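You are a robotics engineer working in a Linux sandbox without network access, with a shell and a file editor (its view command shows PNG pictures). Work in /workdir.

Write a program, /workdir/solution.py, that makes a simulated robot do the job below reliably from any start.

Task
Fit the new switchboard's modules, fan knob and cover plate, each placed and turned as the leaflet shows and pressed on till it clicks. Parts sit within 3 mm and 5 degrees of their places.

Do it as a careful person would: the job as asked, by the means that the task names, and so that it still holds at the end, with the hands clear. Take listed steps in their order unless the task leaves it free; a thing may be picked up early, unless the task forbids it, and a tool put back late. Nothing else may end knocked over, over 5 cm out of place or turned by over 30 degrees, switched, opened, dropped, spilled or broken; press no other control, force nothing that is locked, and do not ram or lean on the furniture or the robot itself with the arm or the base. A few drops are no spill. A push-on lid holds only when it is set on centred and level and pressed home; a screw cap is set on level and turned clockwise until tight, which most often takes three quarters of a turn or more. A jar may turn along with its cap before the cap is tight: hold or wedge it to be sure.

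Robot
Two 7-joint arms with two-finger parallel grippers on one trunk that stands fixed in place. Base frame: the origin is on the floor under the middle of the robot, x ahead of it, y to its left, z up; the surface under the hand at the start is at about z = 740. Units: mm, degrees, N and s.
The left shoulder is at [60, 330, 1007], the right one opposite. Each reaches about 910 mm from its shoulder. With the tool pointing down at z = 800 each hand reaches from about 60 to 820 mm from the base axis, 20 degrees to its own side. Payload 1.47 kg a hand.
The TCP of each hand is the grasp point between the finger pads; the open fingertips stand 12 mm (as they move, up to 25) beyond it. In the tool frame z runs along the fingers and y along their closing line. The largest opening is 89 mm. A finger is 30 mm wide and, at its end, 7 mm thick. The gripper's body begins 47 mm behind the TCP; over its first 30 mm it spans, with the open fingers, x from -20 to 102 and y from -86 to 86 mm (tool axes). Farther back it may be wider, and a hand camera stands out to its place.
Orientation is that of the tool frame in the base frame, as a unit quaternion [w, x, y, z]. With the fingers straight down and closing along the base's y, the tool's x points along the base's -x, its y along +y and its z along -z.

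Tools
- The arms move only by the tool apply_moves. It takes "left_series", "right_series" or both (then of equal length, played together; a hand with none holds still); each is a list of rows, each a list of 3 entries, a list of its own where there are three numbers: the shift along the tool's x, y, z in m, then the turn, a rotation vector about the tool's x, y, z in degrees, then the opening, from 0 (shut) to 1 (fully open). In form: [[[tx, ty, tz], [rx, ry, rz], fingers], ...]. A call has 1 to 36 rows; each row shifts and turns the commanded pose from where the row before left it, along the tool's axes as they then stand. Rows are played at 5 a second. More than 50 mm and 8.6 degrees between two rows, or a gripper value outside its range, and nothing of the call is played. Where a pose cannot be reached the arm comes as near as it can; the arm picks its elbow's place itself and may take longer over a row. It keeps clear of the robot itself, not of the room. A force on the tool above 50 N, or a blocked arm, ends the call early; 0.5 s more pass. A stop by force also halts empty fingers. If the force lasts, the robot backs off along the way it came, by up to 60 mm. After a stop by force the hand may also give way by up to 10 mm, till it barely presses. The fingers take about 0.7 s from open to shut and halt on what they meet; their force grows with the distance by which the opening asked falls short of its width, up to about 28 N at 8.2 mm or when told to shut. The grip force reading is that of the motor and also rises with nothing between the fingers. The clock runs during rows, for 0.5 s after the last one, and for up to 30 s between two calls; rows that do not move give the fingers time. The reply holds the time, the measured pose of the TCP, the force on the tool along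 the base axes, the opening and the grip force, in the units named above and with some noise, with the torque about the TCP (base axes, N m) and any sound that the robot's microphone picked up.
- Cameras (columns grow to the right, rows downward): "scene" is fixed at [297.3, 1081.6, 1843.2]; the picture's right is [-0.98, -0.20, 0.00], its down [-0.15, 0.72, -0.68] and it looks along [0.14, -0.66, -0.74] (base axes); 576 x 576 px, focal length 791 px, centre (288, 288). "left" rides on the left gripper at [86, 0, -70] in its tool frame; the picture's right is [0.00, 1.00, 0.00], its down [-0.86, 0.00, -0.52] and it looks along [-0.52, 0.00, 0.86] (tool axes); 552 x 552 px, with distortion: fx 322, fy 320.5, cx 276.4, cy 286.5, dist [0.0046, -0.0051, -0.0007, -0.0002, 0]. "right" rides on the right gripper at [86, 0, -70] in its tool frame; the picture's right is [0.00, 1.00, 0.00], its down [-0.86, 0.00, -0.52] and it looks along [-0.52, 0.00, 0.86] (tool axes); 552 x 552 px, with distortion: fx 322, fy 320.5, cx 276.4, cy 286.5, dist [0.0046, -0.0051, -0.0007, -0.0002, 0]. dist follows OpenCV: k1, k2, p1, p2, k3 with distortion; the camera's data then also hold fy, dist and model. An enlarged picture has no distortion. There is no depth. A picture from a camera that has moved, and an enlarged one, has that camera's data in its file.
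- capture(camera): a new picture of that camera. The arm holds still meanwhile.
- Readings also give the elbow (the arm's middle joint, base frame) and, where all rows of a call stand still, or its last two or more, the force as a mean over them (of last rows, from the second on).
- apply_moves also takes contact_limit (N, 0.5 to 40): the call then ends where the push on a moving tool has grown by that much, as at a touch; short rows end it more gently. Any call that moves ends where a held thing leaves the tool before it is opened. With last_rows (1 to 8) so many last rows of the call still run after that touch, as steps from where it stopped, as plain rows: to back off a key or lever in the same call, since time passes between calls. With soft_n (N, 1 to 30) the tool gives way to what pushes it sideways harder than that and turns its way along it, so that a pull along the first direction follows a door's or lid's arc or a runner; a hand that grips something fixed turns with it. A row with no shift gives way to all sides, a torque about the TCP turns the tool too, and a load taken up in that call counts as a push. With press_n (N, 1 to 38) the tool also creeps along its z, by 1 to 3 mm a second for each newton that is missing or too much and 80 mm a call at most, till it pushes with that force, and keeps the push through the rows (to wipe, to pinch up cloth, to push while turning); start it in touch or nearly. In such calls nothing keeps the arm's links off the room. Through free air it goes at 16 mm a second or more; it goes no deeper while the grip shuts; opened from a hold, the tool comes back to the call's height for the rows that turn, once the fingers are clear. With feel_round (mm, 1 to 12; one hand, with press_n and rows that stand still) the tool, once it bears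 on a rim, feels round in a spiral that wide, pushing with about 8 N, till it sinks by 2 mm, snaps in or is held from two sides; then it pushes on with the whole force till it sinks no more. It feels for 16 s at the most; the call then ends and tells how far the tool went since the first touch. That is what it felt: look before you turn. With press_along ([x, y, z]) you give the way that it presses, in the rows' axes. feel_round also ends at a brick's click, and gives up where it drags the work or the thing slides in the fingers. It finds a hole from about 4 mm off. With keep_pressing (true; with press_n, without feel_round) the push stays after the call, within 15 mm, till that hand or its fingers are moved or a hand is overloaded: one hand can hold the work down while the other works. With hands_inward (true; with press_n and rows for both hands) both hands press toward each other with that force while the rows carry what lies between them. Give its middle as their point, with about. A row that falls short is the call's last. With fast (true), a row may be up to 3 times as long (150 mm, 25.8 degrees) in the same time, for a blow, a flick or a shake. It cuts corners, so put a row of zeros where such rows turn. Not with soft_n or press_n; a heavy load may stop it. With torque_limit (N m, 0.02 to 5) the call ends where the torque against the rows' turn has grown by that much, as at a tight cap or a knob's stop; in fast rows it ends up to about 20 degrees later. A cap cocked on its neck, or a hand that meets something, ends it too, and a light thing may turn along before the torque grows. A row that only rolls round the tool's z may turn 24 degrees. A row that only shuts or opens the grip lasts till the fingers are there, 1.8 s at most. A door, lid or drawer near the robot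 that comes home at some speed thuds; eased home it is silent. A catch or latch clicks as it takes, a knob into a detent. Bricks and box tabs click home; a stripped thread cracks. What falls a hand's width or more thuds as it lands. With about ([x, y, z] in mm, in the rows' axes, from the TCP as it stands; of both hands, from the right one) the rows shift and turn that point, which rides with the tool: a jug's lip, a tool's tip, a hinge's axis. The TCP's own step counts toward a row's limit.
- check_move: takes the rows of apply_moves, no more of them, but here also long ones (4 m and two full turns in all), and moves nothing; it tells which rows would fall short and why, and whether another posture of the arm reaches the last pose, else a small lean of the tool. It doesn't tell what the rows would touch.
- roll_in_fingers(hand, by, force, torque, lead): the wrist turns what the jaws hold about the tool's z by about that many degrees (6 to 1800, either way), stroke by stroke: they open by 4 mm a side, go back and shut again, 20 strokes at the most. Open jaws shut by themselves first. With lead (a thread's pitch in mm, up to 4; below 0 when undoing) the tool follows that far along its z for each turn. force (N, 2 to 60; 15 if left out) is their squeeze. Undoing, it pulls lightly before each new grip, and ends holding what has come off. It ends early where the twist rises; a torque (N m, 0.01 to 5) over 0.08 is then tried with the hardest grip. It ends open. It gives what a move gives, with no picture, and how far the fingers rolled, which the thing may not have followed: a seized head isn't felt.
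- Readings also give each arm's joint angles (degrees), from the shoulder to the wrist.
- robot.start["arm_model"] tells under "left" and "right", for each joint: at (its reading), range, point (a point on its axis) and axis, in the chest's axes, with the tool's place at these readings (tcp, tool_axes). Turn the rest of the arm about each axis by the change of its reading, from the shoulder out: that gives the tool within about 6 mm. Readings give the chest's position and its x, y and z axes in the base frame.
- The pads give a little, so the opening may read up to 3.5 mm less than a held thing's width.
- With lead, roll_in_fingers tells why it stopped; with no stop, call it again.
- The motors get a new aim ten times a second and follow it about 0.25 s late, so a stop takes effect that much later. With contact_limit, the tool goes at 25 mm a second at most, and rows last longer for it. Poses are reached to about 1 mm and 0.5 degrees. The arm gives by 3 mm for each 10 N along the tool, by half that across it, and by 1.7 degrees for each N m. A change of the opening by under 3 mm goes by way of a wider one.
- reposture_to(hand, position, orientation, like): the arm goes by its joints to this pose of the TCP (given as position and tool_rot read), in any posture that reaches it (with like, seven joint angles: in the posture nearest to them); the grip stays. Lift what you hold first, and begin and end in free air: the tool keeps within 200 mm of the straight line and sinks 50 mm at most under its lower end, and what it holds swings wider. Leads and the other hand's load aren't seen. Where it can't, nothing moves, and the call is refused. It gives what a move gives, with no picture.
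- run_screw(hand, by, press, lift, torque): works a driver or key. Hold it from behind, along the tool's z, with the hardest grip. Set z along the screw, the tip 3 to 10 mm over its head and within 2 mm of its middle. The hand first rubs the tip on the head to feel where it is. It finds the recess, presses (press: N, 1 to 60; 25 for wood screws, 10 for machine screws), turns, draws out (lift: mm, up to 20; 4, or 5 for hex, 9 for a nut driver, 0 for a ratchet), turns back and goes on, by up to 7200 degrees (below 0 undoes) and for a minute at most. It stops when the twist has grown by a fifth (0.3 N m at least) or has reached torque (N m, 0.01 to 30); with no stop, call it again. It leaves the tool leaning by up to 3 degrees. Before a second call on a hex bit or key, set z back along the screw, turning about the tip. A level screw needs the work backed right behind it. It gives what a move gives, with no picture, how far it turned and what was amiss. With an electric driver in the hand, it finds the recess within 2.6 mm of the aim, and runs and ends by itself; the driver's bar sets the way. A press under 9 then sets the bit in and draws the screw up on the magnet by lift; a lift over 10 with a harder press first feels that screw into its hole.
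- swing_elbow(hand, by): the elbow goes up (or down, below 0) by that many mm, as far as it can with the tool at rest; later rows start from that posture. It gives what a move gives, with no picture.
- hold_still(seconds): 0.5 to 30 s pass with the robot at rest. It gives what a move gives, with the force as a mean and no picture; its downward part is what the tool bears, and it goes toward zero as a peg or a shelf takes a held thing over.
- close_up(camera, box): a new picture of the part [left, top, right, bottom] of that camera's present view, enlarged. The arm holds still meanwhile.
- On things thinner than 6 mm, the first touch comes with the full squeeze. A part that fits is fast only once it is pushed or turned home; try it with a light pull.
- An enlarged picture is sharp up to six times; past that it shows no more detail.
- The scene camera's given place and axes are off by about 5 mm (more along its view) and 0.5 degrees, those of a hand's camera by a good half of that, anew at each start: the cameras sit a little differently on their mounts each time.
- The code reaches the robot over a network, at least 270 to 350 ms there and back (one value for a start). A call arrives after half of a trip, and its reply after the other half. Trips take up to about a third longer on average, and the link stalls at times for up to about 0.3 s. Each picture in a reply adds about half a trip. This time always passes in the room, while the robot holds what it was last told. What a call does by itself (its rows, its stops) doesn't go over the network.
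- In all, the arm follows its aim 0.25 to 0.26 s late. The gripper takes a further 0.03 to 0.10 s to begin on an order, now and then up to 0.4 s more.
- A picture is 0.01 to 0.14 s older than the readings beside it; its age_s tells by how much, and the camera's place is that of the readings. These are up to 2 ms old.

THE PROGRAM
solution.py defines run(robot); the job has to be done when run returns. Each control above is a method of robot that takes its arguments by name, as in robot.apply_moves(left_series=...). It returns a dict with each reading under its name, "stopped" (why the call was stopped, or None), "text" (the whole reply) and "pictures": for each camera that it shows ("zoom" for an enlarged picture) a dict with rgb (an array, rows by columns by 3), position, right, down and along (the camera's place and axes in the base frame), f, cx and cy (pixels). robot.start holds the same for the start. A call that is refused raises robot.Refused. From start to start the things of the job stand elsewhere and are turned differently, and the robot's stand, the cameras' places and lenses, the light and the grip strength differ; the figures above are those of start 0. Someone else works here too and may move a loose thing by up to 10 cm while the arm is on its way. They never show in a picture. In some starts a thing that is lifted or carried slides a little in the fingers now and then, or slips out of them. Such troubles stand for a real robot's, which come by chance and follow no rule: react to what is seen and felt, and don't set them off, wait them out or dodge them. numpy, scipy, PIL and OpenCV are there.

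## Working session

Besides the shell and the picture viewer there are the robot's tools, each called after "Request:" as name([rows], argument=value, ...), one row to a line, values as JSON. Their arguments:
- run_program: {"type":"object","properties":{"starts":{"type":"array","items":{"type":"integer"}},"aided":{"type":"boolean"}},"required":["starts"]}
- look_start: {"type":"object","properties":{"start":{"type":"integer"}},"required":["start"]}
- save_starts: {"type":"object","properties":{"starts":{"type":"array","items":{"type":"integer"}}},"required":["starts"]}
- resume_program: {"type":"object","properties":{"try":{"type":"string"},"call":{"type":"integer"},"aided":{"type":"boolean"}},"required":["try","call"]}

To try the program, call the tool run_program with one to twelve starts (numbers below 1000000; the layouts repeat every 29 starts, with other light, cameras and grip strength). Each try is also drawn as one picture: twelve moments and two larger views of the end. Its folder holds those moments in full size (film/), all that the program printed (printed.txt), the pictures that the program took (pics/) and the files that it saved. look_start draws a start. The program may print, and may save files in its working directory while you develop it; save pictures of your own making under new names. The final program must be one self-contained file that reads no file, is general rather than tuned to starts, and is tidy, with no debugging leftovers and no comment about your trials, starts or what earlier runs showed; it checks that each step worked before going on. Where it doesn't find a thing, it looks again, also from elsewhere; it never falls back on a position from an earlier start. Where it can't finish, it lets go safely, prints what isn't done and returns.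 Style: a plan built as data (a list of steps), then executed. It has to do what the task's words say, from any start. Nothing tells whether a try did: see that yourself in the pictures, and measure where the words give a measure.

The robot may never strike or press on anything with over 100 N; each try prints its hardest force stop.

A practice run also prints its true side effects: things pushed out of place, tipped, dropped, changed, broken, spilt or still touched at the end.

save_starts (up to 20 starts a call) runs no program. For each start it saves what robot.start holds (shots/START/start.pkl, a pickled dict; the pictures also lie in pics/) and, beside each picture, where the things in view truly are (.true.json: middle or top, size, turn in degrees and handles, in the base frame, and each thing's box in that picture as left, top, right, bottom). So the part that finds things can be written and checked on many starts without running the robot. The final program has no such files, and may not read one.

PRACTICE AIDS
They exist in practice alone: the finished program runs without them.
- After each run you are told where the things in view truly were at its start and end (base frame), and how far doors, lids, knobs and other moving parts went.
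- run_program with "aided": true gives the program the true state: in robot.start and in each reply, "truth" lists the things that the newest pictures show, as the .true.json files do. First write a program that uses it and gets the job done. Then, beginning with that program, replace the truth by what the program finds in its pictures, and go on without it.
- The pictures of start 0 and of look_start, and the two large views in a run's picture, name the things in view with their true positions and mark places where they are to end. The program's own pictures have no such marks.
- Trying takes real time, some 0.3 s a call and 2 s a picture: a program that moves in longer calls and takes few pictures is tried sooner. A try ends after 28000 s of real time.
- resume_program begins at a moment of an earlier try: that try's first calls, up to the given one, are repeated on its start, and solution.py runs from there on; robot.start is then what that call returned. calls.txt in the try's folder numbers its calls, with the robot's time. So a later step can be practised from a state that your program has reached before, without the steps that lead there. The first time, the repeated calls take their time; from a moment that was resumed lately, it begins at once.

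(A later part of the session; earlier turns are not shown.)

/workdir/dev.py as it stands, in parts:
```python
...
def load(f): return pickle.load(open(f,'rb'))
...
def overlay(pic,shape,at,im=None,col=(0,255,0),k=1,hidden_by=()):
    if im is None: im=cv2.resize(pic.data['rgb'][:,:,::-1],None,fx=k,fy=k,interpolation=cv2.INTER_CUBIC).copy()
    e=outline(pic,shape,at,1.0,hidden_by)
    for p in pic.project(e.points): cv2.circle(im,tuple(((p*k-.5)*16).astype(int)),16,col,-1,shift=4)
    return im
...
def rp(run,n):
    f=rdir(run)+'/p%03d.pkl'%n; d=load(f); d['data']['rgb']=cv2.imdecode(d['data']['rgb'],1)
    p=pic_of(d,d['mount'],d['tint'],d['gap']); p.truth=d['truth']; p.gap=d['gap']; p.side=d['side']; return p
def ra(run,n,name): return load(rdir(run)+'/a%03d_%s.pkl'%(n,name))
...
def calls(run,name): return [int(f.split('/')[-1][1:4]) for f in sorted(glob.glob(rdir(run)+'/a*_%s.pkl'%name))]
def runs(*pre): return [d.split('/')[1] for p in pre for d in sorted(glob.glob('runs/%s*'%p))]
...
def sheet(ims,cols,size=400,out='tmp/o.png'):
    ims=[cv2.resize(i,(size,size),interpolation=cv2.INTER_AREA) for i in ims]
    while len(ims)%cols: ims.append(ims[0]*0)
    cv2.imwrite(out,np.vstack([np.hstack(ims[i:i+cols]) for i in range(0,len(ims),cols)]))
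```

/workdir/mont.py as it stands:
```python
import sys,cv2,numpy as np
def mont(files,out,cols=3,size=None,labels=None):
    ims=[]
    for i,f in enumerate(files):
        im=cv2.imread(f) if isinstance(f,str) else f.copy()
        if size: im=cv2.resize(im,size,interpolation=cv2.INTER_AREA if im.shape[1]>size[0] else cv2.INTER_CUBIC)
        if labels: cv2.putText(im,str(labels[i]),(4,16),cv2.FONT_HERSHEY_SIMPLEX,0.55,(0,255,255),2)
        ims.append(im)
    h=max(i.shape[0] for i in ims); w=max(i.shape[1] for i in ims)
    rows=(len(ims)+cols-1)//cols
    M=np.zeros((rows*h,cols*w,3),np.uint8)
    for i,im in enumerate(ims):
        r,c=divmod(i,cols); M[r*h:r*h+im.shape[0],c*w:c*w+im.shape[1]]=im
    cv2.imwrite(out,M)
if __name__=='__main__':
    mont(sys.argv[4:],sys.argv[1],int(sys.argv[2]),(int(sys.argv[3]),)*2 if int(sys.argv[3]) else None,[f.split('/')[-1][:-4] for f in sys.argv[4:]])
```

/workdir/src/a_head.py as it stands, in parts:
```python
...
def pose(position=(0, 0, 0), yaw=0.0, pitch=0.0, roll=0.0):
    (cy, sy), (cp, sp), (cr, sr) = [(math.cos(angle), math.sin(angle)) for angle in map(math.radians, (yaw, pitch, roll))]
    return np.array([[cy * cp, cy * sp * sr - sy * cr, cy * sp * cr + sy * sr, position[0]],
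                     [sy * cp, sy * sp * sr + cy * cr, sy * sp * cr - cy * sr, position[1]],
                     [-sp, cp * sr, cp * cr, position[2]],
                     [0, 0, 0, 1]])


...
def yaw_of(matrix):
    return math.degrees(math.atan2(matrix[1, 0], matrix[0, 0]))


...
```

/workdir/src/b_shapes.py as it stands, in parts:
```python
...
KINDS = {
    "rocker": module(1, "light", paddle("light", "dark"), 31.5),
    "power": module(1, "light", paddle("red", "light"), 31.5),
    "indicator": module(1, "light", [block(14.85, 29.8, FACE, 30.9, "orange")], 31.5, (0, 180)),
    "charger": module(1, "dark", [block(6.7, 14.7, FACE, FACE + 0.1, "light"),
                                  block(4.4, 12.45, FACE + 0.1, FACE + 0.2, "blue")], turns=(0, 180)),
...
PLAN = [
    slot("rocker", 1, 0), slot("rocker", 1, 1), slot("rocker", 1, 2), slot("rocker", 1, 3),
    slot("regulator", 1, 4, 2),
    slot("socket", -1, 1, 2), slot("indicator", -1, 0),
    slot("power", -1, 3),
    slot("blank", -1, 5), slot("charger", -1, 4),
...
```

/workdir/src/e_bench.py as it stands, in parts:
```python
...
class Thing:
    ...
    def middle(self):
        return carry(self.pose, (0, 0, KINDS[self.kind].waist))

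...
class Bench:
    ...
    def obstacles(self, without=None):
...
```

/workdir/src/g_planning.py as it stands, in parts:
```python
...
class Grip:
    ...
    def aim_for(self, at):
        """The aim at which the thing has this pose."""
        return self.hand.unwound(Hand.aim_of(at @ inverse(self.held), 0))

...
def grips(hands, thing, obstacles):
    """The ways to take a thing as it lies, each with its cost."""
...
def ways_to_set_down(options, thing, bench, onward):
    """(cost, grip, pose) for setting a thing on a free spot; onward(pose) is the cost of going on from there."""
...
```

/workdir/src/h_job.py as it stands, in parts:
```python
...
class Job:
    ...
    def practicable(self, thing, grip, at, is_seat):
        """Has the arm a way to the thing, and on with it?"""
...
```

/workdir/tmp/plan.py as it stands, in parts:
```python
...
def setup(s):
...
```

```bash
cd /workdir; cat > tmp/p18.py <<'EOF'
import sys; sys.path.insert(0,'tmp')
from plan import *
job=setup(18); b=job.bench
for t in b.things: print(t.kind,t.middle.round(),round(yaw_of(t.pose)),t.pose[:3,2].round(2))
th=[t for t in b.things if not t.upright][0]
for t in list(b.things):
    if t.kind in('rocker','regulator','socket','indicator'): b.things.remove(t)
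b.done=PLAN[:7]
hands=list(job.hands.values())
takes=sorted(grips(hands,th,b.obstacles()),key=lambda o:o[0])
for c,g in takes: print('%.1f'%c,g.hand.side,g.width,g.aim_for(th.pose).round())
w=list(itertools.islice(ways_to_set_down(takes,th,b,lambda at:0),30)); print(len(w))
for c,g,at in w[:10]: print('%.1f'%c,g.hand.side,g.aim_for(th.pose).round(),g.aim_for(at).round(),job.practicable(th,g,at,False))
print(json.load(open('shots/18/pics/000_scene.true.json'))['things'][0].keys())
for t in json.load(open('shots/18/pics/000_scene.true.json'))['things']:
    if t.get('tilt',0)>20: print(t)
EOF
./py tmp/p18.py
```

```text
rocker [ 524. -361.  765.] -43 [ 0. -0.  1.]
rocker [ 685. -181.  769.] 15 [0. 0. 1.]
rocker [ 532. -178.  769.] 152 [0. 0. 1.]
rocker [460.  36. 765.] -16 [ 0. -0.  1.]
regulator [704. -74. 769.] -47 [ 0. -0.  1.]
indicator [416. -67. 765.] -169 [-0.  0.  1.]
socket [547. -48. 769.] -173 [-0.  0.  1.]
power [ 773. -271.  749.] -167 [-0.97 -0.22  0.07]
charger [ 789. -138.  765.] 104 [0. 0. 1.]
blank [ 738. -347.  765.] -139 [-0.  0.  1.]
knob [ 810. -216.  751.] 96 [0. 0. 1.]
cover [533. 541. 758.] 28 [0. 0. 1.]
2.9 right 44.55 [ 771. -271.  769.   13.   15.]
4.2 right 44.55 [ 769. -272.  769.   13.   30.]
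5.1 right 44.55 [ 766. -273.  769.   13.   45.]
6.1 right 44.55 [ 763. -273.  768.   13.   55.]
0
dict_keys(['name', 'centre', 'size', 'yaw', 'tilt', 'foot_top_z', 'box'])
{'name': 'power module', 'centre': [782.0, -269.0, 751.0], 'size': [22.0, 45.0, 32.0], 'yaw': -167.0, 'tilt': 85, 'foot_top_z': [738.0, 763.0], 'box': [467, 330, 495, 357]}
```

Request:
run_program(starts=[30,31,62,40,42,44,47,53], aided=true)

```text
start 30: the program ran to its end; ended at 757 s after 380 calls; force stops 0; side effects: module switch on the floor; picture: runs/021_start30/film.png
truly, at the start (base frame, mm): grid box middle [696.0, 124.0, 767.0], turned -91.0 degrees; rocker module middle [856.0, -196.0, 756.0], turned -111.0 degrees; rocker module middle [772.0, -122.0, 760.0], turned 98.0 degrees; rocker module middle [676.0, -408.0, 756.0], turned -113.0 degrees; rocker module middle [534.0, 124.0, 756.0], turned 86.0 degrees; regulator module middle [820.0, -389.0, 760.0], turned 107.0 degrees; indicator module middle [593.0, -165.0, 760.0], turned 81.0 degrees; socket module middle [743.0, -240.0, 759.0], turned -120.0 degrees; power module middle [683.0, -109.0, 760.0], turned 179.0 degrees; charger module middle [498.0, -160.0, 755.0], turned 1.0 degrees; blank module middle [495.0, 12.0, 755.0], turned -76.0 degrees; fan knob middle [473.0, -71.0, 747.0], turned 121.0 degrees; cover plate middle [611.0, 429.0, 756.0], turned 33.0 degrees; module tray middle [665.0, -190.0, 745.0], turned -90.0 degrees
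truly, at the end (base frame, mm): grid box middle [696.0, 124.0, 767.0], turned -91.0 degrees; rocker module middle [731.0, 135.0, 790.0], turned -91.0 degrees; rocker module middle [731.0, 157.0, 790.0], turned -91.0 degrees; rocker module middle [731.0, 180.0, 790.0], turned -91.0 degrees; regulator module middle [820.0, -389.0, 760.0], turned 107.0 degrees; indicator module middle [593.0, -165.0, 760.0], turned 81.0 degrees; socket module middle [743.0, -240.0, 759.0], turned -120.0 degrees; power module middle [683.0, -109.0, 760.0], turned 179.0 degrees; charger module middle [498.0, -160.0, 755.0], turned 1.0 degrees; blank module middle [495.0, 12.0, 755.0], turned -76.0 degrees; cover plate middle [611.0, 429.0, 756.0], turned 33.0 degrees; cover tray middle [651.0, 449.0, 746.0], turned -82.0 degrees
truly, parts that move: pink mailer right inner wall turns from 90 (shut) to 0 (open) degrees: 0 at the start, 0 to 0 on the way, 0 at the end
30. -147.  744.] None [ 528.6 -148.4  767.3] y91.2 t92.4 charger w116 sh0.66 sup0.46  | err [15.6 11.3 11.7] y90.2 tilt0
378  721.5   identify p86 [ 530. -174.  744.] charger [ 513.  -160.3  773.2] y-179.0 t175.4 charger w153 sh0.50 sup0.71  | err [13.9  0.   3.2] y180.0 tilt0
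Trying again: there is no way to carry the rocker.
Trying again: there is no way to carry the rocker.
Trying again: there is no way to carry the rocker.
Trying again: there is no way to carry the rocker.
Trying again: there is no way to carry the rocker.
Trying again: there is no way to carry the rocker.
Trying again: there is no way to carry the rocker.
Trying again: there is no way to carry the rocker.
Trying again: there is no way to carry the rocker.
Stopped: the rocker could not be fitted.
Not fitted: rocker, regulator, socket, indicator, power, blank, charger, knob, cover.
...................................................................................................
...................................................................................................
...................................................................................................
...................................................................................................
...................................................................................................
...................................................................................................
...................................................................................................
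...................................................................................................
...................................................................................................
...................................................................................................
...................................................................................................
...................................................................................................
...................................................................................................
...................................................................................................
...................................................................................................
...................................................................................................
real 1460 s, cpu 343 s, 86 pictures

start 31: the program ran to its end; ended at 770 s after 418 calls; force stops 0; side effects: none; picture: runs/021_start31/film.png
truly, at the start (base frame, mm): grid box middle [683.0, 54.0, 767.0], turned -89.0 degrees; rocker module middle [771.0, -259.0, 760.0], turned -155.0 degrees; rocker module middle [629.0, -428.0, 756.0], turned -176.0 degrees; rocker module middle [566.0, -197.0, 760.0], turned 33.0 degrees; rocker module middle [698.0, -141.0, 760.0], turned -19.0 degrees; regulator module middle [841.0, -260.0, 760.0], turned 133.0 degrees; indicator module middle [600.0, -338.0, 760.0], turned 65.0 degrees; socket module middle [723.0, -428.0, 755.0], turned -108.0 degrees; power module middle [527.0, -44.0, 756.0], turned 81.0 degrees; charger module middle [822.0, -197.0, 755.0], turned 91.0 degrees; blank module middle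 [484.0, -238.0, 755.0], turned 67.0 degrees; fan knob middle [480.0, -111.0, 747.0], turned -93.0 degrees; cover plate middle [626.0, 370.0, 756.0], turned -168.0 degrees; module tray middle [665.0, -240.0, 745.0], turned -90.0 degrees; cover tray middle [686.0, 392.0, 746.0], turned -89.0 degrees
truly, at the end (base frame, mm): grid box middle [683.0, 54.0, 767.0], turned -89.0 degrees; rocker module middle [718.0, 66.0, 790.0], turned -89.0 degrees; rocker module middle [717.0, 88.0, 790.0], turned -89.0 degrees; rocker module middle [718.0, 43.0, 790.0], turned -88.0 degrees; rocker module middle [717.0, 111.0, 790.0], turned -89.0 degrees; regulator module middle [719.0, 10.0, 794.0], turned -89.0 degrees; indicator module middle [648.0, 109.0, 790.0], turned 91.0 degrees; socket module middle [648.0, 76.0, 789.0], turned -89.0 degrees; power module middle [649.0, 42.0, 790.0], turned -89.0 degrees; charger module middle [650.0, 19.0, 789.0], turned -89.0 degrees; blank module middle [651.0, -3.0, 789.0], turned 91.0 degrees; fan knob middle [719.0, 10.0, 811.0], turned -90.0 degrees; cover plate middle [683.0, 54.0, 798.0], turned 91.0 degrees; cover tray middle [686.0, 392.0, 746.0], turned -89.0 degrees
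  0.2] gap 37.9  
400  737.7    grip 0 gap 23.2 
404  743.6   inhand p70 shift [ 0.4  0.  -0.7] turn [0.2 0.2 0. ]  | err [0.4 0.2 0.2] y-179.6 tilt0
405  743.6   box p71 [683.8  54.2 794.4] y-88.5 t0.3 sup0.86  | err [0.7 0.3 0.4] y0.5 tilt0
407  748.5    move l ok to [683.7  53.6 843.3 -88.5  -0.2] off [ 0.5 -0.3  0.2 -0.1  0.2] F [ 1.1  0.5 -0.7] gap 23.2  
408  750.3    move l ok to [683.7  53.6 833.3 -88.5  -0.2] off [ 0.   0.3 -0.8 -0.1 -0.1] F [-0.7 -0.4 -1.2] gap 23.2  
409  751.5    grip 29 gap 29.6 
413  755.4    grip 0 gap 0.0 
414  759.7    SOUND heard: snap
414  759.7    move l stop to [683.8  54.2 816.9 -88.5   0. ] off [-0.3 -0.6  9.5 -0.   0.2] F [-0.6  0.   0.5] gap 0.0 heard: snap 
417  765.0    wound left [-145.   57.  136.  142.  -38.   72.   10.]
418  769.4    unwound left [ -7. -39. -15. 145.  -5.  59. -18.]
All parts are fitted.
...................................................................................................
...................................................................................................
...................................................................................................
...................................................................................................
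...................................................................................................
...................................................................................................
...................................................................................................
...................................................................................................
...................................................................................................
...................................................................................................
...................................................................................................
...................................................................................................
...................................................................................................
...................................................................................................
...................................................................................................
...................................................................................................
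real 1448 s, cpu 122 s, 71 pictures

start 62: the program ran to its end; ended at 801 s after 605 calls; force stops 0; side effects: none; picture: runs/021_start62/film.png
truly, at the start (base frame, mm): grid box middle [733.0, 103.0, 767.0], turned -175.0 degrees; rocker module middle [726.0, -69.0, 756.0], turned -12.0 degrees; rocker module middle [889.0, -282.0, 756.0], turned 126.0 degrees; rocker module middle [607.0, -152.0, 760.0], turned 25.0 degrees; rocker module middle [775.0, -253.0, 760.0], turned -178.0 degrees; regulator module middle [757.0, -328.0, 764.0], turned -83.0 degrees; indicator module middle [772.0, -424.0, 756.0], turned 55.0 degrees; socket module middle [682.0, -468.0, 755.0], turned -75.0 degrees; power module middle [741.0, -155.0, 760.0], turned -78.0 degrees; charger module middle [531.0, -198.0, 755.0], turned 169.0 degrees; blank module middle [565.0, -439.0, 755.0], turned -85.0 degrees; fan knob middle [538.0, -297.0, 747.0], turned 17.0 degrees; cover plate middle [675.0, 444.0, 756.0], turned 93.0 degrees; module tray middle [715.0, -240.0, 745.0], turned -90.0 degrees
truly, at the end (base frame, mm): grid box middle [795.0, 123.0, 767.0], turned -167.0 degrees; rocker module middle [680.0, -50.0, 751.0], turned -150.0 degrees; rocker module middle [802.0, -54.0, 751.0], turned 154.0 degrees; rocker module middle [621.0, -187.0, 755.0], turned 123.0 degrees; rocker module middle [852.0, 129.0, 815.0], turned -166.0 degrees; regulator module middle [757.0, -328.0, 764.0], turned -83.0 degrees; indicator module middle [772.0, -424.0, 756.0], turned 55.0 degrees; socket module middle [682.0, -468.0, 755.0], turned -75.0 degrees; power module middle [741.0, -155.0, 760.0], turned -78.0 degrees; charger module middle [531.0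, -198.0, 755.0], turned 169.0 degrees; blank module middle [565.0, -439.0, 755.0], turned -85.0 degrees; fan knob middle [538.0, -297.0, 747.0], turned 17.0 degrees; cover plate middle [675.0, 444.0, 756.0], turned 93.0 degrees; cover tray middle [694.0, 384.0, 746.0], turned -109.0 degrees
8  12.4  45. ] off [ 0.  -1.4 14.6 -0.1  0.5] F [ 0.2 -0.9  1.9] gap 45.9  
Trying again: the rocker does not go into its place.
593  771.0   inhand p160 shift [ 0.   0.  -0.1] turn [-0. -0.  0.]  | err [ -1.5  -1.9 -17.6] y-0.3 tilt13
595  775.2    move l ok to [800.3 -56.7 795.6 -29.6  45. ] off [ 0.6 -0.2  0.3 -0.  -0.2] F [ 0.6 -0.9 -0.2] gap 45.9  
596  776.4    grip 51 gap 50.4 
600  781.9  plan rocker [802.8 -58.7 741.4] y150.7 t0.0 left w44 pick [799. -56. 784. -29.  45.] place [854. 101. 817.  13.  45.] seat d8 [ 69. -92. -46. 139. -64. 106.  33.]
603  786.9   identify p161 [803. -59. 740.] rocker [816.6 -61.5 750.9] y-175.6 t86.6 rocker w324 sh0.92 sup0.73  | err [ 0.3 -0.4  0.8] y30.4 tilt85
Stopped: the rocker could not be fitted.
Not fitted: rocker, rocker, rocker, rocker, regulator, socket, indicator, power, blank, charger, knob, cover.
...................................................................................................
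...................................................................................................
...................................................................................................
...................................................................................................
...................................................................................................
...................................................................................................
...................................................................................................
...................................................................................................
...................................................................................................
...................................................................................................
...................................................................................................
...................................................................................................
...................................................................................................
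...................................................................................................
...................................................................................................
...................................................................................................
real 1664 s, cpu 142 s, 161 pictures

start 40: the program ran to its end; ended at 381 s after 178 calls; force stops 0; side effects: none; picture: runs/021_start40/film.png
truly, at the start (base frame, mm): grid box middle [696.0, 119.0, 767.0], turned -92.0 degrees; rocker module middle [700.0, -378.0, 756.0], turned -55.0 degrees; rocker module middle [524.0, -32.0, 756.0], turned -93.0 degrees; rocker module middle [739.0, -273.0, 760.0], turned 110.0 degrees; rocker module middle [605.0, -85.0, 760.0], turned 172.0 degrees; regulator module middle [586.0, -251.0, 764.0], turned -122.0 degrees; indicator module middle [841.0, -165.0, 756.0], turned -128.0 degrees; socket module middle [792.0, -393.0, 755.0], turned -43.0 degrees; power module middle [477.0, -208.0, 756.0], turned -73.0 degrees; charger module middle [492.0, 123.0, 755.0], turned 142.0 degrees; blank module middle [499.0, -368.0, 755.0], turned -78.0 degrees; fan knob middle [737.0, -118.0, 751.0], turned -152.0 degrees; cover plate middle [714.0, 513.0, 756.0], turned -165.0 degrees
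truly, at the end (base frame, mm): grid box middle [696.0, 119.0, 767.0], turned -92.0 degrees; rocker module middle [731.0, 129.0, 790.0], turned -92.0 degrees; rocker module middle [732.0, 174.0, 790.0], turned -92.0 degrees; rocker module middle [751.0, -294.0, 755.0], turned 100.0 degrees; rocker module middle [732.0, 151.0, 790.0], turned -92.0 degrees; regulator module middle [586.0, -251.0, 764.0], turned -122.0 degrees; indicator module middle [841.0, -165.0, 756.0], turned -128.0 degrees; socket module middle [792.0, -393.0, 755.0], turned -43.0 degrees; power module middle [477.0, -208.0, 756.0], turned -73.0 degrees; charger module middle [492.0, 123.0, 755.0], turned 142.0 degrees; blank module middle [499.0, -368.0, 755.0], turned -78.0 degrees; fan knob middle [737.0, -118.0, 751.0], turned -152.0 degrees; cover plate middle [714.0, 513.0, 756.0], turned -165.0 degrees; cover tray middle [681.0, 430.0, 746.0], turned -91.0 degrees
73.  744.] charger [ 750.  -288.1  772.6] y100.1 t176.6 charger w234 sh0.67 sup0.89  | err [ 258.9 -411.4    2.7] y-41.9 tilt0
Trying again: there is no way to carry the rocker.
Trying again: there is no way to carry the rocker.
Trying again: there is no way to carry the rocker.
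Trying again: there is no way to carry the rocker.
Trying again: there is no way to carry the rocker.
Trying again: there is no way to carry the rocker.
Trying again: there is no way to carry the rocker.
Trying again: there is no way to carry the rocker.
Trying again: there is no way to carry the rocker.
Trying again: there is no way to carry the rocker.
Trying again: there is no way to carry the rocker.
Trying again: there is no way to carry the rocker.
Stopped: the rocker could not be fitted.
Not fitted: rocker, regulator, socket, indicator, power, blank, charger, knob, cover.
...................................................................................................
...................................................................................................
...................................................................................................
...................................................................................................
...................................................................................................
...................................................................................................
...................................................................................................
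...................................................................................................
...................................................................................................
...................................................................................................
...................................................................................................
...................................................................................................
...................................................................................................
...................................................................................................
...................................................................................................
...................................................................................................
real 679 s, cpu 95 s, 42 pictures

start 42: the program ran to its end; ended at 907 s after 498 calls; force stops 0; side effects: none; picture: runs/021_start42/film.png
truly, at the start (base frame, mm): grid box middle [693.0, 14.0, 767.0], turned -88.0 degrees; rocker module middle [509.0, -124.0, 756.0], turned -117.0 degrees; rocker module middle [613.0, -478.0, 756.0], turned 19.0 degrees; rocker module middle [483.0, -285.0, 756.0], turned 53.0 degrees; rocker module middle [724.0, -379.0, 760.0], turned 36.0 degrees; regulator module middle [688.0, -210.0, 764.0], turned -82.0 degrees; indicator module middle [835.0, -340.0, 756.0], turned 112.0 degrees; socket module middle [595.0, -318.0, 759.0], turned 154.0 degrees; power module middle [528.0, -28.0, 756.0], turned 20.0 degrees; charger module middle [733.0, -317.0, 759.0], turned 0.0 degrees; blank module middle [500.0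, -438.0, 755.0], turned -146.0 degrees; fan knob middle [842.0, -254.0, 747.0], turned 45.0 degrees; cover plate middle [597.0, 356.0, 756.0], turned -173.0 degrees; module tray middle [665.0, -290.0, 745.0], turned -90.0 degrees; cover tray middle [625.0, 328.0, 746.0], turned -91.0 degrees
truly, at the end (base frame, mm): grid box middle [693.0, 14.0, 767.0], turned -88.0 degrees; rocker module middle [725.0, 72.0, 790.0], turned -88.0 degrees; rocker module middle [726.0, 49.0, 790.0], turned -88.0 degrees; rocker module middle [727.0, 27.0, 790.0], turned -88.0 degrees; rocker module middle [728.0, 4.0, 790.0], turned -88.0 degrees; regulator module middle [729.0, -29.0, 794.0], turned -88.0 degrees; indicator module middle [657.0, 69.0, 790.0], turned 92.0 degrees; socket module middle [657.0, 35.0, 789.0], turned -88.0 degrees; power module middle [659.0, 2.0, 790.0], turned -88.0 degrees; charger module middle [660.0, -21.0, 789.0], turned 92.0 degrees; blank module middle [661.0, -43.0, 789.0], turned -88.0 degrees; fan knob middle [729.0, -29.0, 811.0], turned -88.0 degrees; cover plate middle [693.0, 14.0, 798.0], turned 92.0 degrees; cover tray middle [625.0, 328.0, 746.0], turned -91.0 degrees; module tray middle [665.0, -290.0, 745.0], turned -90.0 degrees
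3 -0.9] y-179.5 tilt0
480  871.8    move l ok to [596.4 355.6 775.2   7.5   0.1] off [ 0.6 -0.1  2.1 -0.1 -0.1] F [-0.1  0.6  1.6] gap 38.1  
481  873.1    grip 0 gap 23.1 
485  881.8   inhand p79 shift [ 0.4 -0.3 -0.6] turn [-0.1  0.  -0. ]  | err [-0.1 -0.3  0.2] y-179.4 tilt1
486  881.8   box p80 [692.8  14.5 794.4] y-87.7 t0.3 sup0.85  | err [-0.3  0.6  0.4] y0.3 tilt0
488  887.5    move l ok to [692.6  14.1 845.3 -87.7   0. ] off [ 0.7 -0.4 -0.5 -0.  -0. ] F [ 0.3  0.7 -0.7] gap 23.1  
489  889.5    move l ok to [692.6  14.1 833.3 -87.7   0. ] off [-0.1  0.2  0.1 -0.  -0. ] F [-1.8 -1.1 -0.5] gap 23.1  
490  891.0    grip 29 gap 29.8 
494  896.8    grip 0 gap 0.1 
495  901.0    SOUND heard: snap
495  901.0    move l stop to [693.1   7.3 819.6 -87.7  15. ] off [ 0.6 -0.6  9.9 -0.1  0.2] F [-0.5 -0.6  1.5] gap 0.1 heard: snap 
All parts are fitted.
...................................................................................................
...................................................................................................
...................................................................................................
...................................................................................................
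...................................................................................................
...................................................................................................
...................................................................................................
...................................................................................................
...................................................................................................
...................................................................................................
...................................................................................................
...................................................................................................
...................................................................................................
...................................................................................................
...................................................................................................
...................................................................................................
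real 1710 s, cpu 111 s, 80 pictures

start 44: the program ran to its end; ended at 1358 s after 785 calls; force stops 0; side effects: none; picture: runs/021_start44/film.png
truly, at the start (base frame, mm): grid box middle [690.0, 71.0, 767.0], turned -88.0 degrees; rocker module middle [486.0, -179.0, 756.0], turned -53.0 degrees; rocker module middle [508.0, -443.0, 756.0], turned 13.0 degrees; rocker module middle [526.0, -6.0, 756.0], turned 44.0 degrees; rocker module middle [608.0, -435.0, 756.0], turned -58.0 degrees; regulator module middle [837.0, -229.0, 760.0], turned -122.0 degrees; indicator module middle [772.0, -253.0, 760.0], turned -11.0 degrees; socket module middle [486.0, -315.0, 755.0], turned -60.0 degrees; power module middle [698.0, -148.0, 760.0], turned 31.0 degrees; charger module middle [695.0, -308.0, 759.0], turned 56.0 degrees; blank module middle [745.0, -438.0, 755.0], turned -159.0 degrees; fan knob middle [861.0, -400.0, 747.0], turned -70.0 degrees; cover plate middle [588.0, 432.0, 756.0], turned 38.0 degrees; cover tray middle [637.0, 400.0, 746.0], turned -82.0 degrees
truly, at the end (base frame, mm): grid box middle [691.0, 71.0, 767.0], turned -88.0 degrees; rocker module middle [724.0, 128.0, 790.0], turned -88.0 degrees; rocker module middle [726.0, 60.0, 790.0], turned -88.0 degrees; rocker module middle [724.0, 105.0, 790.0], turned -88.0 degrees; rocker module middle [725.0, 83.0, 790.0], turned -88.0 degrees; regulator module middle [727.0, 27.0, 794.0], turned -88.0 degrees; indicator module middle [655.0, 126.0, 790.0], turned 91.0 degrees; socket module middle [655.0, 92.0, 789.0], turned -88.0 degrees; power module middle [657.0, 58.0, 790.0], turned -88.0 degrees; charger module middle [657.0, 36.0, 789.0],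 turned 91.0 degrees; blank module middle [658.0, 13.0, 789.0], turned -88.0 degrees; fan knob middle [727.0, 27.0, 811.0], turned -90.0 degrees; cover plate middle [588.0, 432.0, 756.0], turned 38.0 degrees; cover tray middle [637.0, 400.0, 746.0], turned -82.0 degrees
3.8] y179.7 tilt0
Trying again: no knob is to be seen.
671 1166.3   identify p151 [621. -88. 740.] None [639.9 -67.6 740.1] y91.8 t0.0 rocker w27 sh0.03 sup0.63  | err [ -86.1 -127.6  -33.9] y179.8 tilt0
Trying again: no knob is to be seen.
704 1220.8   identify p160 [613. -89. 740.] None [630.  -67.5 740.3] y91.3 t0.0 rocker w42 sh0.07 sup0.74  | err [ -96.  -127.5  -33.7] y179.3 tilt0
Trying again: no knob is to be seen.
737 1274.3   identify p169 [621. -88. 740.] None [638.9 -67.4 740.1] y91.7 t0.0 rocker w29 sh0.03 sup0.65  | err [ -87.1 -127.4  -33.9] y179.7 tilt0
Trying again: no knob is to be seen.
770 1326.9   identify p178 [621. -88. 740.] None [639.8 -67.3 740.2] y91.8 t0.0 rocker w31 sh0.03 sup0.66  | err [ -86.2 -127.3  -33.8] y179.8 tilt0
Trying again: no knob is to be seen.
Stopped: the knob could not be fitted.
Not fitted: knob, cover.
...................................................................................................
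...................................................................................................
...................................................................................................
...................................................................................................
...................................................................................................
...................................................................................................
...................................................................................................
...................................................................................................
...................................................................................................
...................................................................................................
...................................................................................................
...................................................................................................
...................................................................................................
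...................................................................................................
...................................................................................................
...................................................................................................
real 2418 s, cpu 218 s, 181 pictures

start 47: the program ran to its end; ended at 469 s after 247 calls; force stops 0; side effects: none; picture: runs/021_start47/film.png
truly, at the start (base frame, mm): grid box middle [644.0, 161.0, 767.0], turned -90.0 degrees; rocker module middle [524.0, -361.0, 756.0], turned -43.0 degrees; rocker module middle [685.0, -181.0, 760.0], turned 15.0 degrees; rocker module middle [532.0, -178.0, 760.0], turned 152.0 degrees; rocker module middle [460.0, 36.0, 756.0], turned -16.0 degrees; regulator module middle [704.0, -74.0, 764.0], turned -47.0 degrees; indicator module middle [416.0, -67.0, 756.0], turned -169.0 degrees; socket module middle [547.0, -48.0, 759.0], turned -173.0 degrees; power module middle [782.0, -269.0, 751.0], turned -167.0 degrees; charger module middle [789.0, -138.0, 755.0], turned 104.0 degrees; blank module middle [738.0, -347.0, 755.0], turned -139.0 degrees; fan knob middle [810.0, -216.0, 747.0], turned 96.0 degrees; cover plate middle [533.0, 541.0, 756.0], turned 28.0 degrees
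truly, at the end (base frame, mm): grid box middle [644.0, 161.0, 767.0], turned -90.0 degrees; rocker module middle [678.0, 172.0, 790.0], turned -90.0 degrees; rocker module middle [678.0, 150.0, 790.0], turned -90.0 degrees; rocker module middle [679.0, 195.0, 790.0], turned -90.0 degrees; rocker module middle [679.0, 217.0, 790.0], turned -90.0 degrees; regulator module middle [678.0, 116.0, 794.0], turned -90.0 degrees; indicator module middle [609.0, 218.0, 790.0], turned 90.0 degrees; socket module middle [609.0, 184.0, 789.0], turned -90.0 degrees; power module middle [782.0, -269.0, 751.0], turned -167.0 degrees; charger module middle [789.0, -138.0, 755.0], turned 104.0 degrees; blank module middle [738.0, -347.0, 755.0], turned -139.0 degrees; fan knob middle [810.0, -216.0, 747.0], turned 96.0 degrees; cover plate middle [533.0, 541.0, 756.0], turned 28.0 degrees; cover tray middle [569.0, 517.0, 746.0], turned -65.0 degrees
 again: there is no way to carry the power.
Trying again: there is no way to carry the power.
Trying again: there is no way to carry the power.
Trying again: there is no way to carry the power.
Trying again: there is no way to carry the power.
Trying again: there is no way to carry the power.
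Trying again: there is no way to carry the power.
Trying again: there is no way to carry the power.
Trying again: there is no way to carry the power.
Trying again: there is no way to carry the power.
Trying again: there is no way to carry the power.
Trying again: there is no way to carry the power.
Trying again: there is no way to carry the power.
Stopped: the power could not be fitted.
246  462.8    wound left [-150.   53.  138.  143.  -34.   68.    6.]
247  468.4    unwound left [ -7. -39. -16. 145.  -5.  58. -19.]
Not fitted: power, blank, charger, knob, cover.
...................................................................................................
...................................................................................................
...................................................................................................
...................................................................................................
...................................................................................................
...................................................................................................
...................................................................................................
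...................................................................................................
...................................................................................................
...................................................................................................
...................................................................................................
...................................................................................................
...................................................................................................
...................................................................................................
...................................................................................................
...................................................................................................
real 818 s, cpu 110 s, 49 pictures

start 53: the program ran to its end; ended at 695 s after 388 calls; force stops 0; side effects: none; picture: runs/021_start53/film.png
truly, at the start (base frame, mm): grid box middle [692.0, 5.0, 767.0], turned -88.0 degrees; rocker module middle [853.0, -450.0, 756.0], turned 11.0 degrees; rocker module middle [727.0, -322.0, 760.0], turned -176.0 degrees; rocker module middle [591.0, -258.0, 760.0], turned -127.0 degrees; rocker module middle [766.0, -224.0, 760.0], turned 91.0 degrees; regulator module middle [524.0, 45.0, 760.0], turned 151.0 degrees; indicator module middle [482.0, -85.0, 756.0], turned 118.0 degrees; socket module middle [488.0, -387.0, 755.0], turned -177.0 degrees; power module middle [631.0, -374.0, 760.0], turned 165.0 degrees; charger module middle [459.0, -13.0, 755.0], turned -2.0 degrees; blank module middle [483.0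, -473.0, 755.0], turned 130.0 degrees; fan knob middle [569.0, -467.0, 747.0], turned -13.0 degrees; cover plate middle [631.0, 289.0, 756.0], turned 31.0 degrees; module tray middle [665.0, -290.0, 745.0], turned -90.0 degrees
truly, at the end (base frame, mm): grid box middle [692.0, 5.0, 767.0], turned -88.0 degrees; rocker module middle [727.0, -5.0, 790.0], turned -88.0 degrees; rocker module middle [725.0, 62.0, 790.0], turned -88.0 degrees; rocker module middle [725.0, 40.0, 790.0], turned -88.0 degrees; rocker module middle [726.0, 17.0, 790.0], turned -88.0 degrees; regulator module middle [728.0, -39.0, 794.0], turned -88.0 degrees; indicator module middle [656.0, 60.0, 790.0], turned 92.0 degrees; socket module middle [656.0, 26.0, 789.0], turned -88.0 degrees; power module middle [658.0, -8.0, 790.0], turned -88.0 degrees; charger module middle [659.0, -30.0, 789.0], turned 92.0 degrees; blank module middle [660.0, -53.0, 789.0], turned -88.0 degrees; fan knob middle [728.0, -39.0, 811.0], turned -87.0 degrees; cover plate middle [692.0, 5.0, 798.0], turned -88.0 degrees; cover tray middle [671.0, 341.0, 746.0], turned -77.0 degrees; module tray middle [665.0, -290.0, 745.0], turned -90.0 degrees
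0.1  0.8 -1.4] y0.1 tilt0
370  664.0    move l ok to [629.2 288.7 778.8  31.1  12. ] off [-0.3 -2.1 -0.9  0.1  0.1] F [-0.4 -0.4 -0.4] gap 38.3  
371  665.4    grip 0 gap 23.3 
375  671.7   inhand p66 shift [-0.8 -0.3 -0.2] turn [ 0.2 -0.  -0.1]  | err [ 0.3  0.8 -1.2] y-0.2 tilt1
376  671.7   box p67 [691.9   5.6 793.6] y-88.1 t0.2 sup0.90  | err [-0.2  0.6 -0.4] y-0.1 tilt0
378  676.4    move l ok to [691.3   8.2 845.9 -88.1  12.2] off [-0.   0.7  0.4  0.1  0.1] F [ 0.7  0.1 -0.4] gap 23.3  
379  678.4    move l ok to [691.3   8.2 834.9 -88.1  12.2] off [-1.4 -0.3 -0.1  0.1  0.1] F [-0.7  0.4 -0.5] gap 23.3  
380  679.6    grip 29 gap 29.5 
384  685.1    grip 0 gap 0.0 
385  689.3    SOUND heard: snap
385  689.3    move l stop to [692.2  -1.6 818.8 -88.1  15. ] off [-0.3 -2.  10.7  0.1  0.2] F [0.1 0.5 1.1] gap 0.0 heard: snap 
All parts are fitted.
...................................................................................................
...................................................................................................
...................................................................................................
...................................................................................................
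...................................................................................................
...................................................................................................
...................................................................................................
...................................................................................................
...................................................................................................
...................................................................................................
...................................................................................................
...................................................................................................
...................................................................................................
...................................................................................................
...................................................................................................
...................................................................................................
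real 1253 s, cpu 102 s, 67 pictures
```

```bash
cd /workdir; awk 'NR%5==0' tmp/mon.txt | head -12; ./lg 021_start30 0 9999 170 | grep -n -E "STEP|plan|Trying|SOUND|inhand" | cut -c1-190 | head -70
```

```text
22:06:06 1282 2705 17 1.64
22:11:06 1224 2762 17 1.10
22:16:06 1147 2840 15 0.46
22:21:07 1025 2962 13 0.62
22:26:07 919 3067 12 1.04
22:31:07 683 3304 7 0.18
22:36:07 451 3535 3 0.21
22:41:07 446 3540 3 0.13
22:46:08 340 3646 2 0.10
22:51:08 266 3720 1 0.00
27: 59 119.2 STEP 0 rocker
28: 62 135.6 plan rocker [534.3 124.1 739.9] y86.4 t0.0 left w44 pick [534. 124. 780. -94. -0.] place [731. 180. 814. 89. -0.] seat d8 [-58. -42. 25. 144. 28. 65. -47.]
32: 72 158.7 inhand p29 shift [1.1 0.3 -0.7] turn [0.1 -0. -0.2] | err [0.3 0.9 1.2] y0.5 tilt0
40: 84 180.2 SOUND heard: snap
42: 85 181.5 STEP 1 rocker
43: 88 187.3 plan rocker [772. -121.1 744.2] y98.4 t0.0 right w21 pick [771. -121. 786. 8. 12.] place [547. 81. 782. -30. 12.] RELAY d8 [-22. -37. -4. 145. 5. 58. -27.]
47: 98 205.7 inhand p32 shift [0.8 0.1 -0.7] turn [-0. 0. 0.1] | err [-0.4 -0.1 0.8] y-0.2 tilt0
50:105 218.3 plan rocker [548. 80. 740.] y60.0 t0.0 left w44 pick [548. 80. 780. 60. -0.] place [731. 157. 814. -91. -0.] seat d8 [-26. -37. 0. 144. 8. 60. -30.]
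54:115 237.0 inhand p34 shift [0.3 0.1 -0.2] turn [-0. -0. -0.1] | err [-0.1 -0.4 1.6] y-0.1 tilt0
59:124 247.7 inhand p36 shift [-0. -0. 0.] turn [-0. 0. -0.1] | err [0.4 0.2 1.2] y0.5 tilt0
66:135 267.1 SOUND heard: snap
68:136 268.6 STEP 2 rocker
71:140 279.5 plan rocker [855.9 -195.6 740.3] y-111.2 t0.0 right w21 pick [852. -194. 783. -21. 35.] place [548. 76. 783. 90. 35.] RELAY d8 [11. -43. -30. 144. -18. 61. -8.]
75:150 297.8 inhand p39 shift [-1.5 0. 0.5] turn [0. -0. -0.2] | err [-0.3 -0.7 -1.5] y0.4 tilt0
80:158 314.9 plan rocker [548. 80. 740.] y0.0 t0.0 left w44 pick [548. 80. 780. 0. -0.] place [730. 136. 814. -91. -0.] seat d8 [-7. -39. -15. 146. -5. 58. -18.]
84:168 332.5 inhand p41 NONE
85:Trying again: it cannot be seen how the rocker sits in the fingers.
86:171 337.6 inhand p42 shift [0.6 0.1 -0.7] turn [-0. -0. 0.2] | err [0.9 0.6 1.5] y-0.3 tilt0
89:176 344.4 plan rocker [547.8 80.3 739.9] y-0.2 t0.0 left w44 pick [548. 80. 780. -0. 0.] place [730. 136. 814. -91. 0.] seat d8 [16. 26. 12. 110. -8. 45. 32.]
93:186 360.3 inhand p44 NONE
94:Trying again: it cannot be seen how the rocker sits in the fingers.
95:189 365.5 inhand p45 shift [0.8 0.1 2.5] turn [-0.1 -0. 0.2] | err [0.5 1.1 1.3] y-0.3 tilt0
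98:194 372.8 plan rocker [547.2 80.8 740.2] y0.1 t0.0 left w44 pick [546. 81. 781. 0. 12.] place [730. 137. 814. -91. 12.] seat d8 [17. 26. 11. 110. -6. 45. 32.]
102:204 389.1 inhand p47 NONE
103:Trying again: it cannot be seen how the rocker sits in the fingers.
104:207 394.2 inhand p48 shift [0.7 0.1 -0.5] turn [-0. -0. -0.] | err [-0.1 -0.1 0.9] y-0.6 tilt0
107:212 401.3 plan rocker [546.9 79.6 739.9] y0.4 t0.0 left w44 pick [546. 80. 781. 0. 12.] place [730. 137. 814. -91. 12.] seat d8 [23. 22. 5. 120. -16. 29. 41.]
111:222 417.2 inhand p50 NONE
112:Trying again: it cannot be seen how the rocker sits in the fingers.
113:225 422.5 inhand p51 shift [0.3 0.1 -0.6] turn [-0. -0. 0.2] | err [-0.2 0.6 0.9] y0.2 tilt0
116:230 429.6 plan rocker [547.6 80.3 739.9] y0.6 t0.0 left w21 pick [548. 80. 786. 91. 0.] place [730. 136. 820. -1. 0.] seat d4 [24. 21. 4. 121. -15. 28. 42.]
120:240 447.9 inhand p53 shift [-1.2 0.2 0.3] turn [0. 0. -0.5] | err [-0.1 0.6 1.1] y0.1 tilt1
127:251 468.7 SOUND heard: snap
129:252 470.0 STEP 3 rocker
130:255 477.3 plan rocker [675.3 -408.7 739.7] y-113.2 t0.0 right w44 pick [675. -409. 780. 67. -0.] place [548. 80. 780. 60. -0.] RELAY d8 [-7. -40. -16. 145. -5. 59. -18.]
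134:265 495.0 inhand p56 shift [0.1 0.2 -1. ] turn [-0. -0. 0.] | err [0.2 0.3 1.4] y-0.2 tilt0
137:272 508.9 plan rocker [548. 80. 740.] y-120.0 t0.0 left w44 pick [548. 80. 780. -120. -0.] place [729. 113. 814. -90. -0.] seat d8 [-10. -38. -13. 145. -3. 58. -20.]
142:283 529.3 plan rocker [546.6 148.2 739.9] y-121.4 t0.0 left w44 pick [547. 148. 780. -121. 0.] place [729. 113. 814. -90. -0.] seat d8 [24. -12. 3. 127. 1. 44. -1.]
146:293 562.8 inhand p63 shift [2.6 -0.2 -3. ] turn [-0. -0. 0.1] | err [0.7 -1.9 3. ] y0.1 tilt0
151:302 574.2 inhand p65 NONE
152:Trying again: it cannot be seen how the rocker sits in the fingers.
153:305 579.3 inhand p66 shift [-1.8 0.3 2.1] turn [-0.1 -0. 0.4] | err [-0.6 0.1 1.4] y-0.8 tilt0
156:310 587.0 plan rocker [546.5 148.3 739.9] y-121.5 t0.0 left w44 pick [547. 148. 780. -122. 0.] place [730. 113. 815. -91. 0.] seat d8 [22. 22. -2. 116. 1. 42. -102.]
160:320 603.3 inhand p68 NONE
161:Trying again: it cannot be seen how the rocker sits in the fingers.
162:322 607.1 SOUND heard: thud
168:Trying again: no rocker is to be seen.
171:Trying again: there is no way to carry the rocker.
172:Trying again: there is no way to carry the rocker.
173:Trying again: there is no way to carry the rocker.
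174:Trying again: there is no way to carry the rocker.
175:Trying again: there is no way to carry the rocker.
176:Trying again: there is no way to carry the rocker.
177:Trying again: there is no way to carry the rocker.
178:Trying again: there is no way to carry the rocker.
179:Trying again: there is no way to carry the rocker.
```

View /workdir/runs/021_start30/film.png

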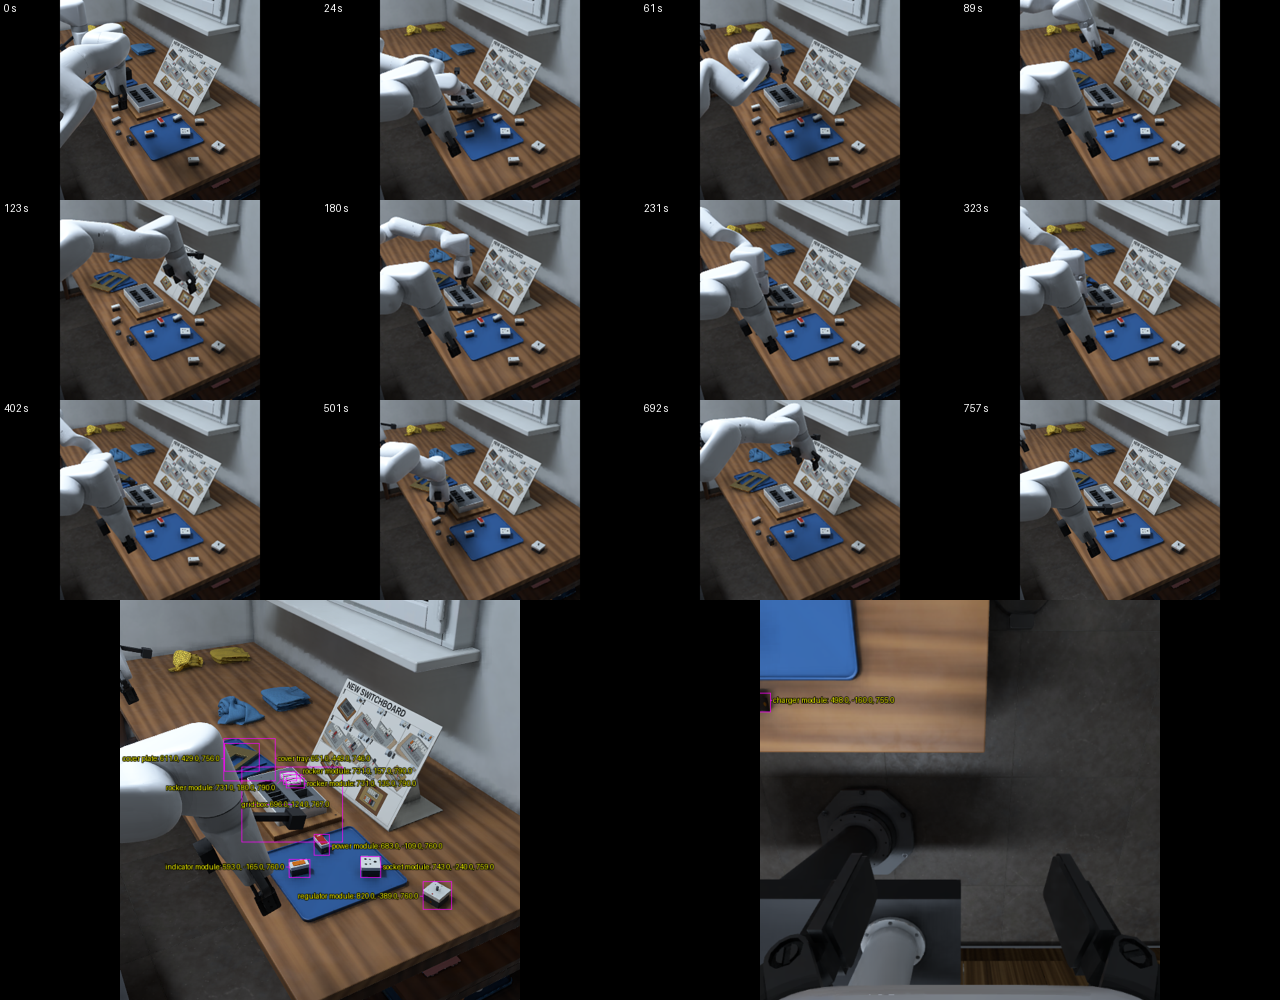

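```bash
cd /workdir; ./lg 021_start30 272 345 170; for r in runs/021*; do echo $r $(grep -c "inhand.*NONE" $r/printed.txt) $(grep -c "inhand" $r/printed.txt) $(grep -c thud $r/printed.txt); done
cat > tmp/w9.py <<'EOF'
from dev import *
ims=[]
for run in runs('021'):
  for n in calls(run,'inhand'):
    a=ra(run,n,'inhand')
    if a['result'] is None:
        p=rp(run,n); ims.append(overlay(p,KINDS[a['kind']].shape,p.hand_pose@a['expected'])); print(run,n,a['kind'])
sheet(ims[:12],4,320)
EOF
./py tmp/w9.py
```

```text
272 508.9 plan rocker [548. 80. 740.] y-120.0 t0.0 left w44 pick [548. 80. 780. -120. -0.] place [729. 113. 814. -90. -0.] seat d8 [-10. -38. -13. 145. -3. 58. -20.]
275 515.0 identify p57 [548. 80. 740.] None [565.2 86.8 753. ] y40.0 t83.0 knob w-174 sh-1.25 sup0.00 | err [87. 163. 6.9] y-81.0 tilt0
280 529.3 identify p59 [547. 149. 740.] rocker [546.6 148.2 739.9] y-121.4 t0.0 rocker w410 sh0.84 sup0.99 | err [-0.4 0.2 -0.1] y0.6 tilt0
281 529.3 identify p60 [476. -66. 740.] knob [473.4 -70.2 740.1] y122.1 t0.0 knob w229 sh0.79 sup0.86 | err [0.4 0.8 0.6] y1.1 tilt0
282 529.3 identify p61 [521. -151. 740.] None [514.5 -143. 760.1] y134.6 t83.2 charger w170 sh0.70 sup0.60 | err [6. 6.3 6.9] y133.6 tilt0
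283 529.3 plan rocker [546.6 148.2 739.9] y-121.4 t0.0 left w44 pick [547. 148. 780. -121. 0.] place [729. 113. 814. -90. -0.] seat d8 [24. -12. 3. 127. 1. 44. -1.]
286 549.5 identify p62 [547. 148. 740.] rocker [546.5 148.3 739.9] y-121.5 t0.0 rocker w485 sh0.77 sup0.98 | err [-0.5 0.3 -0.1] y0.5 tilt0
288 555.8 move l ok to [546.5 148.3 780.4 -121.5 -0. ] off [0.4 0.7 -0.3 0.2 -0.1] F [0.4 0.3 -0.4] gap 60.1 
289 557.7 grip 0 gap 44.3 
293 562.8 inhand p63 shift [2.6 -0.2 -3. ] turn [-0. -0. 0.1] | err [0.7 -1.9 3. ] y0.1 tilt0
294 562.8 box p64 [695.7 124.4 794.1] y-90.6 t0.2 sup0.91 | err [-0.2 0.4 0.1] y0.4 tilt0
296 567.6 move l ok to [729.9 116.1 834.7 -90.5 -0. ] off [0.2 -0.7 1.3 0.2 0.1] F [0.7 -1.1 -1. ] gap 44.3 
297 569.4 move l stop to [729.9 116.1 821.7 -90.5 -0. ] off [0.9 -0.7 12.6 0.2 0.2] F [-0.7 -0.4 -0.2] gap 44.3 
298 571.3 move l stop to [729.9 116.1 821.7 -90.5 -0. ] off [0.5 -0.5 12.6 -0.3 0.1] F [0.8 -1.3 0.9] gap 44.3 
302 574.2 inhand p65 NONE
Trying again: it cannot be seen how the rocker sits in the fingers.
305 579.3 inhand p66 shift [-1.8 0.3 2.1] turn [-0.1 -0. 0.4] | err [-0.6 0.1 1.4] y-0.8 tilt0
307 583.8 move l stop to [547.4 149.6 777.6 -121.1 0. ] off [0.6 -0.6 3. -0.2 -0.3] F [0.3 0.8 0.3] gap 44.3 
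308 585.1 grip 51 gap 50.2 
310 587.0 plan rocker [546.5 148.3 739.9] y-121.5 t0.0 left w44 pick [547. 148. 780. -122. 0.] place [730. 113. 815. -91. 0.] seat d8 [22. 22. -2. 116. 1. 42. -102.]
313 590.0 identify p67 [547. 148. 740.] rocker [547.1 148.7 739.9] y-121.4 t0.0 rocker w490 sh0.79 sup0.98 | err [0.1 0.7 -0.1] y-0.4 tilt0
315 596.2 move l ok to [547.1 148.7 780.4 -121.4 -0. ] off [-0.4 0.2 -0.6 0.1 -0.2] F [0.6 -0.1 0.1] gap 59.1 
316 598.2 grip 0 gap 44.2 
320 603.3 inhand p68 NONE
Trying again: it cannot be seen how the rocker sits in the fingers.
322 607.1 SOUND heard: thud
322 607.1 move l stop to [546.9 148.5 822.3 -121.4 -0. ] off [24. 5.8 32.6 9.1 -0.1] F [0.8 0.2 0. ] gap 0.0 heard: thud ['stopped in row 9 (left hand): the held thing le
333 620.4 identify p71 [531. -154. 744.] None [528.9 -148.4 767.2] y-89.0 t92.2 charger w112 sh0.65 sup0.45 | err [15.9 11.3 11.6] y-90.0 tilt0
342 641.5 identify p74 [532. -172. 744.] None [512.9 -184.7 763.1] y-178.2 t81.0 charger w135 sh0.66 sup0.54 | err [14.3 -9.9 10.5] y-179.2 tilt0
runs/021_start30 6 19 2
runs/021_start31 2 18 0
runs/021_start40 0 6 0
runs/021_start42 1 22 0
runs/021_start44 0 13 0
runs/021_start47 0 8 0
runs/021_start53 0 15 0
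runs/021_start62 0 58 0
021_start30 41 rocker
021_start30 44 rocker
021_start30 47 rocker
021_start30 50 rocker
021_start30 65 rocker
021_start30 68 rocker
021_start31 38 rocker
021_start31 41 rocker
021_start42 46 rocker
```

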